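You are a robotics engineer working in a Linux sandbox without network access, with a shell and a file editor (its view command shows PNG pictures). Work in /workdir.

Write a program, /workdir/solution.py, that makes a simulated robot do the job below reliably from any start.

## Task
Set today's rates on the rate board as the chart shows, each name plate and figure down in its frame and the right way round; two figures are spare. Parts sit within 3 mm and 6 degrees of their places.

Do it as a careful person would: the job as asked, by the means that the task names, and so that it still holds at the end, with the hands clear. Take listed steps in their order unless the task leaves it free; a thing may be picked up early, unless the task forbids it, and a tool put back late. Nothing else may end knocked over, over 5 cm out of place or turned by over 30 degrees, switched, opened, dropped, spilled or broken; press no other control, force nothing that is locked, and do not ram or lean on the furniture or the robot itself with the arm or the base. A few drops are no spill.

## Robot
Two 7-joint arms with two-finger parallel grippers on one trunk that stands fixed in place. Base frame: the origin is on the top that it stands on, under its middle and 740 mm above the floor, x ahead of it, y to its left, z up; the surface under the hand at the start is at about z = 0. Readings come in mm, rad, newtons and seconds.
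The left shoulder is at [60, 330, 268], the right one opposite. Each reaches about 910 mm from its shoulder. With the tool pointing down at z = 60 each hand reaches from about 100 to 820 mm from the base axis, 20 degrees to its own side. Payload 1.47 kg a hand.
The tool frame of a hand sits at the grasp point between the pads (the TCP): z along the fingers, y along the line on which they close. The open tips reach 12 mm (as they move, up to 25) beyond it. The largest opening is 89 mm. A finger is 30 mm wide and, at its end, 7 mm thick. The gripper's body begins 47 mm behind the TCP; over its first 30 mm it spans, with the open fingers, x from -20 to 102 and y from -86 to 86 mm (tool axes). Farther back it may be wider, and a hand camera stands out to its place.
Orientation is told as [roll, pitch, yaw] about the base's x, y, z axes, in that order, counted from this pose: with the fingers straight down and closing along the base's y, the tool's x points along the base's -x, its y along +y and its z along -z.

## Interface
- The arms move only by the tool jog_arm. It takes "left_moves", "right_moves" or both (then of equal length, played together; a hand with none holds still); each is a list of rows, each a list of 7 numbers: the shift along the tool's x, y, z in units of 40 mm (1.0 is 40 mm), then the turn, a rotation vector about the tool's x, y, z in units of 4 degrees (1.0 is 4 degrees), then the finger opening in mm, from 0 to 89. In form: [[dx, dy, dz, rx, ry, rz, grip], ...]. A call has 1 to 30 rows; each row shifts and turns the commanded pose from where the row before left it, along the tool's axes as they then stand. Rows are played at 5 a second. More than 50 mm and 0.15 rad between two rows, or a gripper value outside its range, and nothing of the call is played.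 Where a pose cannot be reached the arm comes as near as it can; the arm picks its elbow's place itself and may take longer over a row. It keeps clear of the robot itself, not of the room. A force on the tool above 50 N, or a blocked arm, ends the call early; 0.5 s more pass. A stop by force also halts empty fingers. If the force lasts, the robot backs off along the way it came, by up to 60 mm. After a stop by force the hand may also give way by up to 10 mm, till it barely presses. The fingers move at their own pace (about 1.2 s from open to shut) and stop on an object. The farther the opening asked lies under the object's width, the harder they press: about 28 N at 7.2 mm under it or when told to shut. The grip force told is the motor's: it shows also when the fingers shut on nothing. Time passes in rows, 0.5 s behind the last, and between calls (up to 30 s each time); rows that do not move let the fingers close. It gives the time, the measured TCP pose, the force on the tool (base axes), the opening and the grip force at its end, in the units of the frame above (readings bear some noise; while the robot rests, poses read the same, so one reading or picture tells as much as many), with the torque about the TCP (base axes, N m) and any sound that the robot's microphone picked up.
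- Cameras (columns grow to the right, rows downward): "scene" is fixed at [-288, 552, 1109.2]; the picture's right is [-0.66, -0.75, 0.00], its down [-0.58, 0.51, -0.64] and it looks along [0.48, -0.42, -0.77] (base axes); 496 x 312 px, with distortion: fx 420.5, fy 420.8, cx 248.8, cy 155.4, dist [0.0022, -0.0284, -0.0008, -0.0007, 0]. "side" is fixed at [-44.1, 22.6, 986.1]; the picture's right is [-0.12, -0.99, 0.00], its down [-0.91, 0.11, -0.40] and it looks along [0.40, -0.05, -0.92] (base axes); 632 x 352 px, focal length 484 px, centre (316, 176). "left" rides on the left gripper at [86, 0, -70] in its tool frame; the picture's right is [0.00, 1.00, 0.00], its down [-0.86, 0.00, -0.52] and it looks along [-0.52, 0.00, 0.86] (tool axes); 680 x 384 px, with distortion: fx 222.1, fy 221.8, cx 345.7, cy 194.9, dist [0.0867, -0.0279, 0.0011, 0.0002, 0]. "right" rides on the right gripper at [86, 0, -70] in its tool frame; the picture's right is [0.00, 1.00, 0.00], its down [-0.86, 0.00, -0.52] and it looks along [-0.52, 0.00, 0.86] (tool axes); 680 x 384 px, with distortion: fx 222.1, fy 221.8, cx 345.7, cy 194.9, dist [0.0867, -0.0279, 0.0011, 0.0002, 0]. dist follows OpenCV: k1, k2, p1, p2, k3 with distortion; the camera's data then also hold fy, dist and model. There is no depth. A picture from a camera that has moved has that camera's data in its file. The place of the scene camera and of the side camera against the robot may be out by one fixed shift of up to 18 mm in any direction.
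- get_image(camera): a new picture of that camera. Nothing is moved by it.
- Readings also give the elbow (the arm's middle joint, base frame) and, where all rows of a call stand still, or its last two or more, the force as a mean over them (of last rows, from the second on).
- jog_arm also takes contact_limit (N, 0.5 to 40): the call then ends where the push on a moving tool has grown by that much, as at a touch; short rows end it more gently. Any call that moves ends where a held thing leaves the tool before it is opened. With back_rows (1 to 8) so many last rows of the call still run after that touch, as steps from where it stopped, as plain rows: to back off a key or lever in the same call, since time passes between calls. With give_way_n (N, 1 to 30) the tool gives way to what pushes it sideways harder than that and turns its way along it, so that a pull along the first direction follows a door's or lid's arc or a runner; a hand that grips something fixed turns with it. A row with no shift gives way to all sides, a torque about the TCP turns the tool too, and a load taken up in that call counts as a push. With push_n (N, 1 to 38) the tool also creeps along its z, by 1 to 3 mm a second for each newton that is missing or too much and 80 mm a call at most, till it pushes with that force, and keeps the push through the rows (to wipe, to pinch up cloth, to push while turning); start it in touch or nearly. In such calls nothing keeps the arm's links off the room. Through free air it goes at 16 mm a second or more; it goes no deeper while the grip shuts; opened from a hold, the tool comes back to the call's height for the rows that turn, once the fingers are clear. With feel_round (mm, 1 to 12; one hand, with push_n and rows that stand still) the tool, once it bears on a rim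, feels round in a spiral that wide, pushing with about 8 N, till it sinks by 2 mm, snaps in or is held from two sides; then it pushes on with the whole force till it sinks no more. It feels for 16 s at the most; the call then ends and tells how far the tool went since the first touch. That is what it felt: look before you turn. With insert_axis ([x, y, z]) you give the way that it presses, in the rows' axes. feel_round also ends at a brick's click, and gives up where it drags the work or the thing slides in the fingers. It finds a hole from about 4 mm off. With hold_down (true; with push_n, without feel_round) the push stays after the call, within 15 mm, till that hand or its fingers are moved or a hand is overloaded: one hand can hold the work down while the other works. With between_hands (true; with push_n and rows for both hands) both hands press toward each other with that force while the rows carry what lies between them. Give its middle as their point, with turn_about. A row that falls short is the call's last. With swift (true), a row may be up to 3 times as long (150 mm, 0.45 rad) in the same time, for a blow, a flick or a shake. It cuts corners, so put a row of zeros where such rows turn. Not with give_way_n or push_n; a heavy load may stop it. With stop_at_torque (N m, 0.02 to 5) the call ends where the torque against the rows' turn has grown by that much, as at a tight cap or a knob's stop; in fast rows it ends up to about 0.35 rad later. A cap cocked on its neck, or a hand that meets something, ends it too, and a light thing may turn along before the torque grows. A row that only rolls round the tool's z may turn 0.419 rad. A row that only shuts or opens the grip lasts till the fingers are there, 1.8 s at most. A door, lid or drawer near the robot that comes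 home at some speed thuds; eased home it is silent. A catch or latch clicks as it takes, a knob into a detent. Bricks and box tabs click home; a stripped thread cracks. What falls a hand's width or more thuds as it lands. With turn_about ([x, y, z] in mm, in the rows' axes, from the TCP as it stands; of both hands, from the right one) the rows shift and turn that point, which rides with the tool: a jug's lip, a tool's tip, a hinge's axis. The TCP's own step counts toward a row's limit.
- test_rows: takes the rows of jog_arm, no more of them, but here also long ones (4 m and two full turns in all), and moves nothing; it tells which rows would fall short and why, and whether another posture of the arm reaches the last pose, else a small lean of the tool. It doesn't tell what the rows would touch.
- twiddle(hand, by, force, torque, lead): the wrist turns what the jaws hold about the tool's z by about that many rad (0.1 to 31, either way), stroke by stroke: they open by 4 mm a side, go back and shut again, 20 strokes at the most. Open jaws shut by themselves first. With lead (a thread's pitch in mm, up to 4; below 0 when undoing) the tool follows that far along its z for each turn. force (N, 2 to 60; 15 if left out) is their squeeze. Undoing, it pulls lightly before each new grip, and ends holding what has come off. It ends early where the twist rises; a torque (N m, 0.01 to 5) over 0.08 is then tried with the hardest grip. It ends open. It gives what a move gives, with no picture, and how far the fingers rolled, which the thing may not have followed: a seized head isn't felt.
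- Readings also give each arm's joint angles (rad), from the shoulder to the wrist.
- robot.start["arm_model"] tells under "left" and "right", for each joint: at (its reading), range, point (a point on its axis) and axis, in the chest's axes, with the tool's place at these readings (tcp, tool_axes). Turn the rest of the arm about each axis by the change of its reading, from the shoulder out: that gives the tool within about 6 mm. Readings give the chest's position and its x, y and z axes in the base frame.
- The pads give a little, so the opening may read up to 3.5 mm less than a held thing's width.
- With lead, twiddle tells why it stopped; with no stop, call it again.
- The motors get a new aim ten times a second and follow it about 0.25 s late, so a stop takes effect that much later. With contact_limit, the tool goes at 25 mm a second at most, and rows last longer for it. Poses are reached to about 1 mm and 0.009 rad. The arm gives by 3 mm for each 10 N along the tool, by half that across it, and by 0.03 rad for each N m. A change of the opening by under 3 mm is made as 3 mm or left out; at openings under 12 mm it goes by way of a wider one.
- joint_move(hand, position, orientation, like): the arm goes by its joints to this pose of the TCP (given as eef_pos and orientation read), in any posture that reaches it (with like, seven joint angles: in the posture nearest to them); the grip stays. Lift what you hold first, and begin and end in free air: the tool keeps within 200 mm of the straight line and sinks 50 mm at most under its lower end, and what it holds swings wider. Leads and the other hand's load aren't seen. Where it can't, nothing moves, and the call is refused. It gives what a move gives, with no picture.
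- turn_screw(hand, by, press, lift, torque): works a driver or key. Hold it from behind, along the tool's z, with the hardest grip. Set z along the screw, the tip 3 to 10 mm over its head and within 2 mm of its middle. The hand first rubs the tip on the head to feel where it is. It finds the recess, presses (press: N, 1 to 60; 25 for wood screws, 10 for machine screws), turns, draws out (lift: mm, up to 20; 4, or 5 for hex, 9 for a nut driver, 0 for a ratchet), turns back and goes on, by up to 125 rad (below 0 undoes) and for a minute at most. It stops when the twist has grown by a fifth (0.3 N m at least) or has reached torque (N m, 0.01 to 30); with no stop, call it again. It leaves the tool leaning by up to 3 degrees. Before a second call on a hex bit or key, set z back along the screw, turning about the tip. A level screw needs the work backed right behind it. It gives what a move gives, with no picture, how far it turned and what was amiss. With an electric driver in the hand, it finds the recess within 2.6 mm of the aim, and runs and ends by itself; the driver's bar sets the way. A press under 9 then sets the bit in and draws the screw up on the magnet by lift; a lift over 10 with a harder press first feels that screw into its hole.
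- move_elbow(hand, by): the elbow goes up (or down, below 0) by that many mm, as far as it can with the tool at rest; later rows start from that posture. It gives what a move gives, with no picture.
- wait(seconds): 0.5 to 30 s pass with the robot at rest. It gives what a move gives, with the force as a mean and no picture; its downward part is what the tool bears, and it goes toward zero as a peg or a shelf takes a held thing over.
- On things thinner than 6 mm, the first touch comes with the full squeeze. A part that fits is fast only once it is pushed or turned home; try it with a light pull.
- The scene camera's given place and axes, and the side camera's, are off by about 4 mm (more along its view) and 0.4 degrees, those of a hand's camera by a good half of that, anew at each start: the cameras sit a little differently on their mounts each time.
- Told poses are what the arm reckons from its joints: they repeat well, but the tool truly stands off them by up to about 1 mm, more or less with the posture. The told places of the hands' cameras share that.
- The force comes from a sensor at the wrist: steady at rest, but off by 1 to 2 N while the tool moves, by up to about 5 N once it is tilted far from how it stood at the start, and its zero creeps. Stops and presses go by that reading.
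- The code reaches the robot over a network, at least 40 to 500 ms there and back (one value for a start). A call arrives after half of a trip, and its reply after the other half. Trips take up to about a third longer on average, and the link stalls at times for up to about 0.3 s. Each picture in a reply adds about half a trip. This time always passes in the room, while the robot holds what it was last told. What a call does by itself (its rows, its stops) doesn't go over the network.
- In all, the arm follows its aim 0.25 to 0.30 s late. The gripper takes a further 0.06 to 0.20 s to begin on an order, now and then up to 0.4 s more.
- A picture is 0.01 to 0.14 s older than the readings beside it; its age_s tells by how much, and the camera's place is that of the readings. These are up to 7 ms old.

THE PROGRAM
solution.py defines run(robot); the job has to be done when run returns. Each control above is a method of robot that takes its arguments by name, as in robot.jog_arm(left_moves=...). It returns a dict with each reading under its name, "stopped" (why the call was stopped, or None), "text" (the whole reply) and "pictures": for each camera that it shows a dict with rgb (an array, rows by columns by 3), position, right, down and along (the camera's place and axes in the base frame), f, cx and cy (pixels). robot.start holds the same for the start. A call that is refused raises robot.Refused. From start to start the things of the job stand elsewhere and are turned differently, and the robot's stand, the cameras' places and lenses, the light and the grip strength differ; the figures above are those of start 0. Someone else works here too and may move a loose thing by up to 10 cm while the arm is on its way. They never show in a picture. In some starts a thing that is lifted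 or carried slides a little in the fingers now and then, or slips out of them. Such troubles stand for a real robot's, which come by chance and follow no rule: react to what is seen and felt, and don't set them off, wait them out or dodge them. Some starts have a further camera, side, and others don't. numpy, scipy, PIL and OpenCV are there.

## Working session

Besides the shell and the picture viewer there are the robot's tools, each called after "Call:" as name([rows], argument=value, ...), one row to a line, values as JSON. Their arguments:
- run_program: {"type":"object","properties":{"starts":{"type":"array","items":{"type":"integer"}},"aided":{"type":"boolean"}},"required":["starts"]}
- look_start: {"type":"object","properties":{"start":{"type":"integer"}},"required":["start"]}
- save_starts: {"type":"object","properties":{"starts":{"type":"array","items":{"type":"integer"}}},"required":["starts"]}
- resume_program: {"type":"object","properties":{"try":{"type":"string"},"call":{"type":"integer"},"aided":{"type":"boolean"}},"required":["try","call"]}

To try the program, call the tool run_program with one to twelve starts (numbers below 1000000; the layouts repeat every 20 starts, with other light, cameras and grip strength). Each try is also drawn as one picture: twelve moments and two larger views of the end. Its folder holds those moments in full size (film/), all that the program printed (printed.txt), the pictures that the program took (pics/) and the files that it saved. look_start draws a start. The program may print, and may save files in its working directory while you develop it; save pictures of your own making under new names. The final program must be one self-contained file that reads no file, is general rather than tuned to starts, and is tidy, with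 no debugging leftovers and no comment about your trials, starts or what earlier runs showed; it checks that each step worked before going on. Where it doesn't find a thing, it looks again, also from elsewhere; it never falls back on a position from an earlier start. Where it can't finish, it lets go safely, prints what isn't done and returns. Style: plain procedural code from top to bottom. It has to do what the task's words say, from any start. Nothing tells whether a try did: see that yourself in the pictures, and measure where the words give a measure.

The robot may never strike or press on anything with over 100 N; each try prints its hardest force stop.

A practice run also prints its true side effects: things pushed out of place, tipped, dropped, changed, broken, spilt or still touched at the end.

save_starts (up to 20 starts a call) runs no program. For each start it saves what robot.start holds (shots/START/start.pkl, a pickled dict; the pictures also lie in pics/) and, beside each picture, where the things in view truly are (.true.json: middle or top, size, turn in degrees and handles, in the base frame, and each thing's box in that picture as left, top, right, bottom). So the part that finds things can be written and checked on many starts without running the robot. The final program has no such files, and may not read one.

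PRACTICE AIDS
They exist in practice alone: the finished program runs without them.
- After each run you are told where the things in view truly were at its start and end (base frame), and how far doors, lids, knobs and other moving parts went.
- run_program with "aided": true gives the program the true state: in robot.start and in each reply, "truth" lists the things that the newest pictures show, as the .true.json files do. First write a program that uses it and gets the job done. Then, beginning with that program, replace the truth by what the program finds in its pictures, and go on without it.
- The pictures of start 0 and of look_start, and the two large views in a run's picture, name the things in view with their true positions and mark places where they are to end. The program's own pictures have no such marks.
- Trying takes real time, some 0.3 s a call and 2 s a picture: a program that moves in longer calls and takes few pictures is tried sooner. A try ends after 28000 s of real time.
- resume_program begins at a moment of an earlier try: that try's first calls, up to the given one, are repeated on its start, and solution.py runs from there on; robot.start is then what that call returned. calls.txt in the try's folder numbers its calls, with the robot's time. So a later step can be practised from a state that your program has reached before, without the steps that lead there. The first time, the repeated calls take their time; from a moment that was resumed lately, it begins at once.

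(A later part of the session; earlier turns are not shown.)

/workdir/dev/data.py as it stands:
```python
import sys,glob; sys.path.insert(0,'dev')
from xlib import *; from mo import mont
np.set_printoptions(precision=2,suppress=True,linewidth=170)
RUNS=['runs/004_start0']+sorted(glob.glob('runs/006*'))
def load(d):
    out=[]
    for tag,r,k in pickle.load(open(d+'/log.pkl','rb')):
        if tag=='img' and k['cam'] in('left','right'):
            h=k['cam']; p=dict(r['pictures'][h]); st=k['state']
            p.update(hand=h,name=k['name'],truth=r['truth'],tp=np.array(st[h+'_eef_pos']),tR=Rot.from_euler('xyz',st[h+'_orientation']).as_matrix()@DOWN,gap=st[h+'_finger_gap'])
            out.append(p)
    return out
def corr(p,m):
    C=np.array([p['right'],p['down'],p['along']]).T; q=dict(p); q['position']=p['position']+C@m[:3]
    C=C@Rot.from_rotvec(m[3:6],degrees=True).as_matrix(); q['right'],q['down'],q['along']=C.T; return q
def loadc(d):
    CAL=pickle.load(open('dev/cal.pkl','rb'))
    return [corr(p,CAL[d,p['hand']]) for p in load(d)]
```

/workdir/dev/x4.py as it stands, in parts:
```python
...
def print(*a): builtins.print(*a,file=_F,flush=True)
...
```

```bash
cd /workdir; cat > dev/font.py <<'E'
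from data import *
from scipy import ndimage as ndi
F=pickle.load(open(sys.argv[1],'rb')); S=4; RAMP=" .:-=+*#%@"
def cover(n):
    im=F[n].astype(np.float32); dark='tile' in n
    g=im[:,:,1] if dark else im@np.float32([.2,.6,.2]); k=cv2.getStructuringElement(cv2.MORPH_ELLIPSE,(57,57))
    H,W=g.shape; m=np.zeros_like(g); e=25; m[e:-e,e:-e]=1
    g=cv2.copyMakeBorder(g[e:-e,e:-e],e,e,e,e,cv2.BORDER_REPLICATE)
    b=cv2.morphologyEx(g,cv2.MORPH_CLOSE if dark else cv2.MORPH_OPEN,k); c=np.abs(g-b)*m
    c=c+1.0*(c-cv2.GaussianBlur(c,(0,0),3))
    if dark: top=np.percentile(c,93)
    else: top=np.maximum(ndi.gaussian_filter1d(ndi.maximum_filter1d(c.max(0),60),12),0.7*c.max())[None]*0.92
    return np.clip((c/top-0.5)*4+0.5,0,1).astype(np.float32)
def turn(c,a,dx=0,dy=0):
    H,W=c.shape; M=cv2.getRotationMatrix2D(((W-1)/2,(H-1)/2),a,1); M[:,2]+=[dx,dy]; return cv2.warpAffine(c,M,(W,H))
def txt(c,x0,x1,y0,y1):
    H,W=c.shape; s=cv2.resize(c,(W//S,H//S),interpolation=cv2.INTER_AREA); h,w=s.shape
    s=s[h//2-y1:h//2-y0,w//2+x0:w//2+x1]
    return [''.join(RAMP[int(round(v*9))] for v in r) for r in s]
def ext(p):
    i=np.nonzero(p>.5)[0]; a,b=i[0],i[-1]; return a-(p[a]-.5)/(p[a]-p[a-1]), b+(p[b]-.5)/(p[b]-p[b+1])
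D=[]
for n in 'zero one two three four five six seven eight'.split():
    c=cover(f'figure {n} tile'); H,W=c.shape
    u=c.copy(); u[:132]=0; M=cv2.moments(u); a=np.degrees(.5*np.arctan2(2*M['mu11'],M['mu20']-M['mu02'])); c=turn(c,a)
    u=c.copy(); u[:132]=0; M=cv2.moments(u); cx,cy=M['m10']/M['m00']-(W-1)/2,M['m01']/M['m00']-(H-1)/2
    c=turn(c,0,-cx,13.25*S-cy); g=c.copy(); g[132:]=0
    print(n,np.round([a,cx/S,cy/S,np.sqrt(12*M['mu20']/M['m00'])/S,M['m00']/S/S/18],2),(np.array(ext(g.max(0)))-(W-1)/2)/S,(np.array(ext(g.max(1)))-(H-1)/2)/S)
    D.append(txt(c,-7,7,-10,15))
out=['FIGURE_PRINT = """']
for grp in (D[:5],D[5:]): out+=['|'+'|'.join(r)+'|' for r in zip(*grp)]+['']
out[-1]='"""'; out+=['WORD_PRINT = {']
for n,t in [('roasted gram plate','Roasted Gram'),('ratlami sev plate','Ratlami Sev'),('aloo sev plate','Aloo Sev'),('gathiya plate','Gathiya'),('rs','Rs')]:
    c=cover(n); H,W=c.shape; A=np.arange(-1.5,1.5,.05)
    a=0 if n=='rs' else A[ndi.gaussian_filter1d([np.sum(np.diff(ndi.gaussian_filter1d(turn(c,a).sum(1),1.5))**2) for a in A],3).argmax()]; c=turn(c,a)
    ex=np.array(ext(c.max(0)))-(W-1)/2; ey=np.array(ext(c.max(1)))-(H-1)/2; print(n,round(a,2),ex/S,ey/S)
    if n!='rs': c=turn(c,0,-ex.mean()*float(sys.argv[2]),-ey.mean()*float(sys.argv[3]))
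    ex=np.array(ext(c.max(0)))-(W-1)/2; ey=np.array(ext(c.max(1)))-(H-1)/2
    w=int(np.ceil(np.abs(ex).max()/S-.1)); h=int(np.ceil(np.abs(ey).max()/S-.1))
    out+=[f'    "{t}": """']+['|'+r+'|' for r in txt(c,-w,w,-h,h)]+['""",']
out+=['}']
open('dev/p_font.py','w').write('\n'.join(out)+'\n')
E
python3 dev/font.py dev/faces.pkl 0 1; wc dev/p_font.py; sed -n '54,68p' dev/p_font.py
```

```text
zero [-0.8   0.15 13.2  17.88  1.84] [-6.43  6.18] [-14.6    9.53]
one [-0.01  0.16 13.24 18.01  1.98] [-4.68  3.62] [-14.79   9.58]
two [-0.19  0.23 13.13 17.92  1.82] [-6.4  6.4] [-14.73   9.61]
three [-0.07  0.24 13.25 17.89  1.93] [-6.72  5.93] [-14.75   9.51]
four [ 0.01  0.33 13.09 17.96  1.88] [-6.97  6.6 ] [-14.77   9.64]
five [ 0.38  0.17 13.16 17.88  1.88] [-6.51  6.14] [-14.75   9.55]
six [ 0.01 -0.11 13.23 17.01  1.68] [-5.81  6.6 ] [-14.53   9.49]
seven [-0.24  0.14 13.14 17.75  1.83] [-6.29  5.98] [-14.76   9.59]
eight [-0.74  0.15 13.18 17.95  1.87] [-6.27  6.08] [-14.54   9.52]
roasted gram plate -0.35 [-52.14  50.99] [-5.52  5.98]
ratlami sev plate -0.15 [-51.48  52.02] [-7.28  6.66]
aloo sev plate -0.4 [-52.1   52.51] [-9.27  9.05]
gathiya plate -0.3 [-43.9   44.75] [-11.97  10.77]
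rs 0 [-10.86  11.39] [-6.96  6.42]
  149  1233 11237 dev/p_font.py
WORD_PRINT = {
    "Roasted Gram": """
| .:::::.                                                 -#-         .::.                                 |
|.%@@@@@@#:                             :-                #@*       =%@@@@#:                               |
|.@@@###@@%.                           .%%                *@*      +@@%**%@@:                              |
|.@@=   -@@-  -#%%*:   -#%%*.  .*%%#= .#@@#. .+%%*.   +%#+%@*     :@@+   .#%: .#+=#- :#%%*.  +*=+%#:.*%*.  |
|.@@-   .@@- +@@#%@@: -@@#%@#  %@#+%@=:%@@%. %@#*@%  +@@%%@@+     =@%.        -@@@#:.@@*#@#  %@@%@@@%%@@+  |
|.@@*-:-#@%..@@= .%@* :+: :@@..@@. .-. -@%. =@#  +@= %@= .@@+     +@#    ...  -@@-  .+- .@@. %@* -@@= +@%  |
|.@@@@@@@%: -@@.  +@%  :=+#@@. %@%*=.  -@%  *@%++%@*.@@.  *@+     *@#   #@@@# :@%    .==*@@. %@= .@@. :@%  |
|.@@%+#@@+  =@@   =@% +@@%@@@. :#@@@@- -@%  *@@%#%#-:@@.  *@+     +@%   =*%@% :@%   =@@%%@@. %@- .@@. :@%  |
|.@@-  +@%. -@@.  +@#.@@+ :@@.   .-#@% -@%  *@*     .@@:  #@+     -@@-    :@% :@%   #@+ .@@. %@- .@@. :@%  |
|.@@=  .%@* .%@*:-@@=.@@+:*@@-.*+. -@% -@@: -@%. -+. %@*.-@@+      #@@=::-#@# :@%   %@+.+@@: %@= .@@. -@%  |
|.@@=   =@@- -@@@@@#  #@@@@@@%=%@%%@@= :@@@: #@@%@%. =@@@@@@*      .#@@@@@@#. -@%   +@@@@@@%=@@= .@@: -@%  |
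| ==     -+.  :+*+-   .+*=.:+= .=**+:   -*+.  =**=.   =*+--=.        -+**=:   .+-    =*+..++.-=.  --   =-  |
""",
```

```bash
cd /workdir && ls . dev runs && cat dev/xlib.py && cat dev/xlib2.py
```

```text
.:
dev
pics
runs
shots
solution.py
start0

dev:
cal.pkl
ch.pkl
data.py
faces.pkl
font.py
m.png
m2.png
m_scene0.png
m_scene1.png
m_side0.png
m_side1.png
mo.py
mont.py
p_font.py
summ.py
summ.txt
summ2.py
t1.py
t2.py
t3.py
t4.py
t5.py
t6.py
x1.py
x2.py
x3.py
x4.py
xlib.py
xlib2.py

runs:
002_start0
003_start0
004_start0
005_start2
006_start1
006_start10
006_start13
006_start16
006_start4
006_start7
import numpy as np, pickle, cv2
from scipy.spatial.transform import Rotation as Rot
DOWN=np.diag([-1.,1.,-1.])
LOG=[]
S={}
def note(tag,r,**k):
    LOG.append((tag,r,k)); 
    if 'left_eef_pos' in r: S['r']=r
    return r
def save(): pickle.dump(LOG,open('log.pkl','wb'))
def pose(h):
    r=S['r']; return np.array(r[h+'_eef_pos'],float), Rot.from_euler('xyz',r[h+'_orientation']).as_matrix()@DOWN
def ori(yaw,tilt=0):
    return Rot.from_euler('z',yaw,degrees=True).as_matrix()@DOWN@Rot.from_euler('y',tilt,degrees=True).as_matrix()
def rows_to(p0,R0,p1,R1,g,step=35,ang=0.13):
    rv=Rot.from_matrix(R0.T@R1).as_rotvec(); d=np.array(p1,float)-p0
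    n=max(1,int(np.ceil(max(np.linalg.norm(d)/step,np.linalg.norm(rv)/ang))))
    rows=[];R=R0
    for i in range(n):
        rows.append([*map(float,R.T@d/n/40),*map(float,np.degrees(rv/n)/4),g]); R=R@Rot.from_rotvec(rv/n).as_matrix()
    return rows
def go(robot,h,p,R,g,step=35,**k):
    p0,R0=pose(h)
    rows=rows_to(p0,R0,p0 if p is None else p,R0 if R is None else R,g,step)
    for i in range(0,len(rows),30):
        r=note('jog',robot.jog_arm(**{h+'_moves':rows[i:i+30]},**k))
        if r['stopped']: break
    print(h,'go',p,'->',r[h+'_eef_pos'],np.round(np.degrees(r[h+'_orientation']),1),r[h+'_joint angles'],r[h+'_finger_gap'],r[h+'_contact_force'],r['clock'],r['stopped'],list(r.get('pictures',{})))
    return r
def shot(robot,h,tag=''):
    r=robot.get_image(camera=h)
    return note('img',r,cam=h,name=tag,state={k:v for k,v in S['r'].items() if k!='pictures'})
def project(pic,P):
    P=np.asarray(P,float); d=P-pic['position']
    z=np.maximum(d@pic['along'],1e-3); x=d@pic['right']/z; y=d@pic['down']/z
    k1,k2,p1,p2,k3=pic.get('dist',np.zeros(5)); r2=x*x+y*y; q=np.minimum(r2,3.3)
    g=1+q*(k1+q*(k2+q*k3))
    return np.stack([pic['f']*(x*g+2*p1*x*y+p2*(q+2*x*x))+pic['cx'],pic.get('fy',pic['f'])*(y*g+p1*(q+2*y*y)+2*p2*x*y)+pic['cy']],-1)
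def rect(pic,o,u,v,w,h,s):
    a=(np.arange(int(w*s))-(int(w*s)-1)/2)/s; b=(np.arange(int(h*s))-(int(h*s)-1)/2)/s
    P=np.array(o,float)+a[None,:,None]*np.array(u,float)+b[:,None,None]*np.array(v,float)
    return cv2.remap(pic['rgb'],project(pic,P).astype(np.float32),None,cv2.INTER_CUBIC)
def fk(m,q):
    R=np.eye(3); t=np.array([0,0,268.]); pts=[];ax=[]
    for p,a,d in zip(np.array(m['point']),np.array(m['axis']),np.array(q)-m['at']):
        pts.append(R@p+t); ax.append(R@a)
        Q=cv2.Rodrigues(a/np.linalg.norm(a)*d)[0]
        t=t+R@(p-Q@p); R=R@Q
    return R@np.array(m['tcp'])+t, R@np.array(m['tool_axes']).T, np.array(pts), np.array(ax)
def ik(m,p,R,q):
    q=np.array(q,float); lo,hi=np.array(m['range']).T
    for i in range(100):
        p0,R0,pts,ax=fk(m,q)
        e=np.r_[(np.array(p)-p0)/300,Rot.from_matrix(R@R0.T).as_rotvec()]
        if np.abs(e).max()<1e-3: return q
        J=np.vstack([np.cross(ax,p0-pts).T/300,ax.T])
        dq=J.T@np.linalg.solve(J@J.T+1e-3*np.eye(6),e)
        q=np.clip(q+dq*min(1,0.3/np.abs(dq).max()),lo+.03,hi-.03)
    return None
def wrap(a): return (a+np.pi)%(2*np.pi)-np.pi
def nominal(m,p,R):
    sh=np.array(m['point'][0]); b=np.arctan2(p[1]-sh[1],p[0]-sh[0]); s=np.sign(m['axis'][0][2])
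    q=np.array([s*b,-0.4,0,2.6,0,0.9,0.])
    p0,R0,pts,ax=fk(m,q)
    q[6]=np.clip(wrap(np.arctan2(R[1,1],R[0,1])-np.arctan2(R0[1,1],R0[0,1]))*np.sign(ax[6][2]),-3,3)
    return ik(m,p,R,q)
def jm(robot,h,p,R,like=None):
    m=robot.start['arm_model'][h]
    if like is None: like=nominal(m,p,R)
    try:
        r=note('jm',robot.joint_move(hand=h,position=[float(x) for x in p],orientation=[float(x) for x in Rot.from_matrix(R@DOWN).as_euler('xyz')],**({} if like is None else dict(like=[float(x) for x in like]))))
    except robot.Refused as e:
        print('refused',p,like,e); return None
    print(h,'jm',p,'->',r[h+'_eef_pos'],np.round(np.degrees(r[h+'_orientation']),1).tolist(),None if like is None else np.round(like,2).tolist(),r[h+'_joint angles'],r['clock'],r['stopped'])
    return r
CMD={}
def rot(h,t): return ori(180+h,t)
def shoulder(h): return np.array([60.,330 if h=='left' else -330])
def polar(h,P):
    d=np.array(P[:2])-shoulder(h); return np.array([np.hypot(*d),np.arctan2(d[1],d[0]),*P[2:]])
def path(h,A,B,step=30,ang=7):
    a,b=polar(h,A),polar(h,B)
    L=np.linalg.norm([b[0]-a[0],max(a[0],b[0])*(b[1]-a[1]),b[2]-a[2]])
    n=max(1,int(np.ceil(max(L/step,np.hypot(*(b-a)[3:])/ang))))
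    out=[]
    for i in range(1,n+1):
        c=a+(b-a)*i/n; out.append(np.array([*(shoulder(h)+c[0]*np.array([np.cos(c[1]),np.sin(c[1])])),*c[2:]]))
    return out
def rows_of(A,Ps,g):
    rows=[]
    for B in Ps:
        R=rot(*A[3:]); rows.append([*map(float,R.T@(B[:3]-A[:3])/40),*map(float,Rot.from_matrix(R.T@rot(*B[3:])).as_rotvec(degrees=True)/4),g]); A=B
    return rows
def mv(robot,h,B,g,step=30,**k):
    B=np.array(B,float); A=CMD[h]; rows=rows_of(A,path(h,A,B,step),g)
    for i in range(0,len(rows),30):
        r=note('jog',robot.jog_arm(**{h+'_moves':rows[i:i+30]},**k),cmd=B,hand=h)
        if r['stopped']: break
    p,R=pose(h); CMD[h]=B
    if r['stopped']:
        Ps=path(h,A,B,0.2,0.1); CMD[h]=min(Ps,key=lambda P:np.linalg.norm(P[:3]-p)+100*np.linalg.norm(rot(*P[3:])-R))
    print(h,np.round(B,1).tolist(),'err',np.round(p-B[:3],1).tolist(),np.round(Rot.from_matrix(R@rot(*B[3:]).T).as_rotvec(degrees=True),1).tolist(),np.round(r[h+'_joint angles'],1).tolist(),r[h+'_finger_gap'],r[h+'_grip_force'],r[h+'_contact_force'][2],r['clock'],(r['stopped'] or '')[:110])
    return r
def jgo(robot,h,B):
    B=np.array(B,float); r=jm(robot,h,B[:3],rot(*B[3:])); CMD[h]=B
PARK={'left':[380,400,330,0,0],'right':[380,-400,330,0,0]}
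def near(h,P,head):
    b=np.degrees(polar(h,P)[1]); return b+(head-b+180)%360-180
TR={}
def look(robot,h,tag):
    r=shot(robot,h,tag)
    names={t['name'] for t in r['truth']}
    for n in names: TR[n]=[t for t in r['truth'] if t['name']==n]
```

```bash
cd /workdir && cat dev/x4.py && cat dev/data.py && cat dev/t3.py
```

```text
import builtins
_F=open('out.txt','w')
def print(*a): builtins.print(*a,file=_F,flush=True)
CMD={}
def rot(h,t): return ori(180+h,t)
def shoulder(h): return np.array([60.,330 if h=='left' else -330])
def polar(h,P):
    d=np.array(P[:2])-shoulder(h); return np.array([np.hypot(*d),np.arctan2(d[1],d[0]),*P[2:]])
def path(h,A,B,step=30,ang=7):
    a,b=polar(h,A),polar(h,B)
    L=np.linalg.norm([b[0]-a[0],max(a[0],b[0])*(b[1]-a[1]),b[2]-a[2]])
    n=max(1,int(np.ceil(max(L/step,np.hypot(*(b-a)[3:])/ang))))
    out=[]
    for i in range(1,n+1):
        c=a+(b-a)*i/n; out.append(np.array([*(shoulder(h)+c[0]*np.array([np.cos(c[1]),np.sin(c[1])])),*c[2:]]))
    return out
def rows_of(A,Ps,g):
    rows=[]
    for B in Ps:
        R=rot(*A[3:]); rows.append([*map(float,R.T@(B[:3]-A[:3])/40),*map(float,Rot.from_matrix(R.T@rot(*B[3:])).as_rotvec(degrees=True)/4),g]); A=B
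    return rows
def mv(robot,h,B,g,step=30,**k):
    B=np.array(B,float); A=CMD[h]; rows=rows_of(A,path(h,A,B,step),g)
    for i in range(0,len(rows),30):
        r=note('jog',robot.jog_arm(**{h+'_moves':rows[i:i+30]},**k),cmd=B,hand=h)
        if r['stopped']: break
    p,R=pose(h); CMD[h]=B
    if r['stopped']:
        Ps=path(h,A,B,0.2,0.1); CMD[h]=min(Ps,key=lambda P:np.linalg.norm(P[:3]-p)+100*np.linalg.norm(rot(*P[3:])-R))
    print(h,np.round(B,1).tolist(),'err',np.round(p-B[:3],1).tolist(),np.round(Rot.from_matrix(R@rot(*B[3:]).T).as_rotvec(degrees=True),1).tolist(),np.round(r[h+'_joint angles'],1).tolist(),r[h+'_finger_gap'],r[h+'_grip_force'],r[h+'_contact_force'][2],r['clock'],(r['stopped'] or '')[:200])
    return r
def jgo(robot,h,B):
    B=np.array(B,float); r=jm(robot,h,B[:3],rot(*B[3:])); CMD[h]=B
PARK={'left':[380,400,330,0,0],'right':[380,-400,330,0,0]}
def near(h,P,head):
    b=np.degrees(polar(h,P)[1]); return b+(head-b+180)%360-180
TR={}
def look(robot,h,tag):
    r=shot(robot,h,tag)
    names={t['name'] for t in r['truth']}
    for n in names: TR[n]=[t for t in r['truth'] if t['name']==n]
def run(robot):
    note('start',robot.start)
    for t in robot.start['truth']: TR.setdefault(t['name'],[]).append(t)
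    try:
        bx,by,_=TR['rate board'][0]['centre']
        jgo(robot,'right',PARK['right'])
        jgo(robot,'left',[380,60,300,-180,-25]); look(robot,'left','chart')
        mv(robot,'left',[bx+140,by,230,-180,-30],89); look(robot,'left','chart2')
        mv(robot,'left',[300,60,260,-180,0],89); look(robot,'left','board')
        for h in ('left','right'):
            s=1 if h=='left' else -1
            for P in ([bx-10,by,130,-180*s,0],[bx,by,130,-90*s,0],[bx-10,by,130,0,0],[bx,by,130,60*s,0]):
                mv(robot,h,P,89); look(robot,h,'cal')
            for P in ([bx-30,by+290*s,220,-90*s,0],[bx-30,by+290*s,220,0,10],[bx-30,by+290*s,220,90*s,0]):
                P[0]=max(P[0],290)
                mv(robot,h,P,89); look(robot,h,'survey')
            jgo(robot,h,PARK[h])
        jobs=[('left',n+' plate',i,67.5) for i,n in enumerate(['roasted gram','ratlami sev','aloo sev','gathiya'])]+[('right','figure %s tile'%n,i//2,[-56,-110][i%2]) for i,n in enumerate('one six two seven two four three five'.split())]
        for h,name,row,col in jobs:
            look(robot,h,'park'); 
            t=[t for t in TR[name] if t['centre'][2]<20]
            if not t: print('none',name); continue
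            t=t[0]; c=np.array(t['centre']); up=t['yaw']+90
            if polar(h,c)[0]<180: continue
            if polar(h,c)[0]>710: continue
            B=TR['rate board'][0]; a=np.radians(B['yaw']+90); u=72-58*row
            S_=np.array([B['centre'][0]+u*np.cos(a)-col*np.sin(a),B['centre'][1]+u*np.sin(a)+col*np.cos(a),34+15])
            plan=None
            for k in ((-90,90) if 'plate' in name else (90,0,-90,180)):
                G=np.array([c[0],c[1],c[2]+9+15,near(h,c,up+k),0]); Q=np.array([*S_,near(h,S_,B['yaw']+90+k),0])
                Gu=G.copy();Gu[2]=80;Qu=Q.copy();Qu[2]=80
                r=robot.test_rows(**{h+'_moves':rows_of(CMD[h],path(h,CMD[h],Gu,100,30)+[G,Gu]+path(h,Gu,Qu,100,30)+[Q],46)})
                if 'fall short' not in r['text']: plan=1;break
            print('##',name,h,k,plan,t)
            if not plan: continue
            w=34 if k%180 else 30
            Lk=Gu.copy(); Lk[2]=100
            if polar(h,c)[0]>230 and polar(h,c)[0]<500: Lk[:3]-=rot(*G[3:])[:,0]*60
            mv(robot,h,Lk,w+14); look(robot,h,'look:'+name)
            mv(robot,h,Gu-[0,0,15,0,0],w+14); look(robot,h,'pre:'+name)
            t2=min(TR[name],key=lambda t:np.linalg.norm(t['centre']-c))
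            if np.linalg.norm(t2['centre']-c)>2: print('MOVED',t2); mv(robot,h,Gu,89); jgo(robot,h,PARK[h]); jobs.append((h,name,row,col)); continue
            mv(robot,h,G,w+14,step=5,contact_limit=6)
            mv(robot,h,CMD[h],w-9)
            mv(robot,h,Gu,w-9,step=15); look(robot,h,'lift:'+name); print(TR[name])
            r=mv(robot,h,Qu,w-9,step=25); look(robot,h,'hover:'+name); print(TR[name])
            if r[h+'_finger_gap']>w-5:
                mv(robot,h,Q+[0,0,10,0,0],w-9,step=5,contact_limit=4)
                mv(robot,h,Q-[0,0,3,0,0],w-9,step=2,contact_limit=4)
            else: print('LOST'); Qu=CMD[h].copy()
            mv(robot,h,CMD[h],w+8)
            mv(robot,h,Qu,w+8,step=15); look(robot,h,'done:'+name); print(TR[name])
            mv(robot,h,Qu+[0,0,80,0,0],89)
            jgo(robot,h,PARK[h])
        for h in ('left','right'):
            s=1 if h=='left' else -1
            for P in ([bx-10,by,150,-180*s,0],[bx,by,150,-90*s,0],[bx-10,by,150,0,0]):
                mv(robot,h,P,89); look(robot,h,'final')
            jgo(robot,h,PARK[h])
    finally: save()
import sys,glob; sys.path.insert(0,'dev')
from xlib import *; from mo import mont
np.set_printoptions(precision=2,suppress=True,linewidth=170)
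RUNS=['runs/004_start0']+sorted(glob.glob('runs/006*'))
def load(d):
    out=[]
    for tag,r,k in pickle.load(open(d+'/log.pkl','rb')):
        if tag=='img' and k['cam'] in('left','right'):
            h=k['cam']; p=dict(r['pictures'][h]); st=k['state']
            p.update(hand=h,name=k['name'],truth=r['truth'],tp=np.array(st[h+'_eef_pos']),tR=Rot.from_euler('xyz',st[h+'_orientation']).as_matrix()@DOWN,gap=st[h+'_finger_gap'])
            out.append(p)
    return out
def corr(p,m):
    C=np.array([p['right'],p['down'],p['along']]).T; q=dict(p); q['position']=p['position']+C@m[:3]
    C=C@Rot.from_rotvec(m[3:6],degrees=True).as_matrix(); q['right'],q['down'],q['along']=C.T; return q
def loadc(d):
    CAL=pickle.load(open('dev/cal.pkl','rb'))
    return [corr(p,CAL[d,p['hand']]) for p in load(d)]
from data import *
from scipy.optimize import least_squares
from scipy import ndimage as ndi
def corr(p,m):
    C=np.array([p['right'],p['down'],p['along']]).T; q=dict(p); q['position']=p['position']+C@m[:3]
    C=C@Rot.from_rotvec(m[3:6],degrees=True).as_matrix(); q['right'],q['down'],q['along']=C.T; return q
def model(g):
    P=[];N=[]
    for i in range(4):
        for v,w in ((g[0],120),(-56,30),(g[1],30)):
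            u=72-58*i
            for s in(-1,1):
                for t in np.arange(-w/2+5,w/2,10): P.append([u+s*(17+g[2]),v+t]);N.append([1,0])
                for t in (-11,0,11): P.append([u+t,v+s*(w/2+g[2])]);N.append([0,1])
    return np.array(P),np.array(N,float)
def world(P,N,b):
    R=Rot.from_euler('z',b[2],degrees=True).as_matrix()[:,:2]
    return P@R.T+[b[0],b[1],22],N@R.T
def edges(p,b,g,rng):
    W,N=world(*model(g),b); s=np.sign(((W-p['position'])*N).sum(1)); N=N*s[:,None]; W=W+N*g[3]
    T=np.cross(N,[0,0,1]); o=np.arange(-rng-1,rng+1.01,0.2); t=np.linspace(-4,4,7)
    px=project(p,W[:,None,None]+o[None,:,None,None]*N[:,None,None]+t[None,None,:,None]*T[:,None,None])
    I=ndi.map_coordinates(p['rgb'].mean(2),[px[...,1],px[...,0]],order=1,cval=np.nan).mean(2)
    G=-ndi.gaussian_filter1d(I,2,axis=1,order=1)[:,5:-5]; o=o[5:-5]
    ok=np.isfinite(G).all(1); G=np.nan_to_num(G); k=G.argmax(1); ok&=(k>0)&(k<len(o)-1)&(G.max(1)>1.0)
    X=W+o[k][:,None]*N; ok&=project(p,X)[:,1]<230
    C=np.array([p['right'],p['down'],p['along']])
    return ok,s,(X-p['position'])@C.T
CAL={}
for d in RUNS:
    D=load(d); B=[t for p in D for t in p['truth'] if t['name']=='rate board'][0]; b0=np.array([*B['centre'][:2],B['yaw']+90])
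    for h in('left','right'):
        V=[p for p in D if p['name']=='cal' and p['hand']==h]
        x=np.r_[np.zeros(6),b0,67.5,-110,3,1]
        for rng in (6,3,2,1.5):
            E=[edges(corr(p,x),x[6:9],x[9:],rng) for p in V]
            def res(x,split=False):
                W,N=world(*model(x[9:]),x[6:9]); out=[]
                for p,(ok,s,ray) in zip(V,E):
                    q=corr(p,x); r=ray@np.array([q['right'],q['down'],q['along']]); X=q['position']+r*((22-q['position'][2])/r[:,2])[:,None]
                    e=(((X-W)*N).sum(1)-s*x[12])[ok]; out.append(e if not split else [np.median(e[np.abs(N[ok,j])>.7]) for j in(0,1)])
                return np.concatenate(out+([] if split else [(x[8:9]-b0[2])*1.0]))
            x=least_squares(res,x,loss='cauchy',f_scale=rng/5).x
        r=res(x); print(d[9:],h[0],x[:6],x[6:9]-b0,x[9:],len(r),np.median(np.abs(r)).round(2),np.abs(res(x,True)).max().round(2))
        CAL[d,h]=x
    if d==RUNS[0]:
        for p in D[:6]: print(p['tR'].T@(p['position']-p['tp']),Rot.from_matrix(p['tR'].T@np.array([p['right'],p['down'],p['along']]).T).as_euler('zyx',degrees=True))
pickle.dump(CAL,open('dev/cal.pkl','wb'))
```

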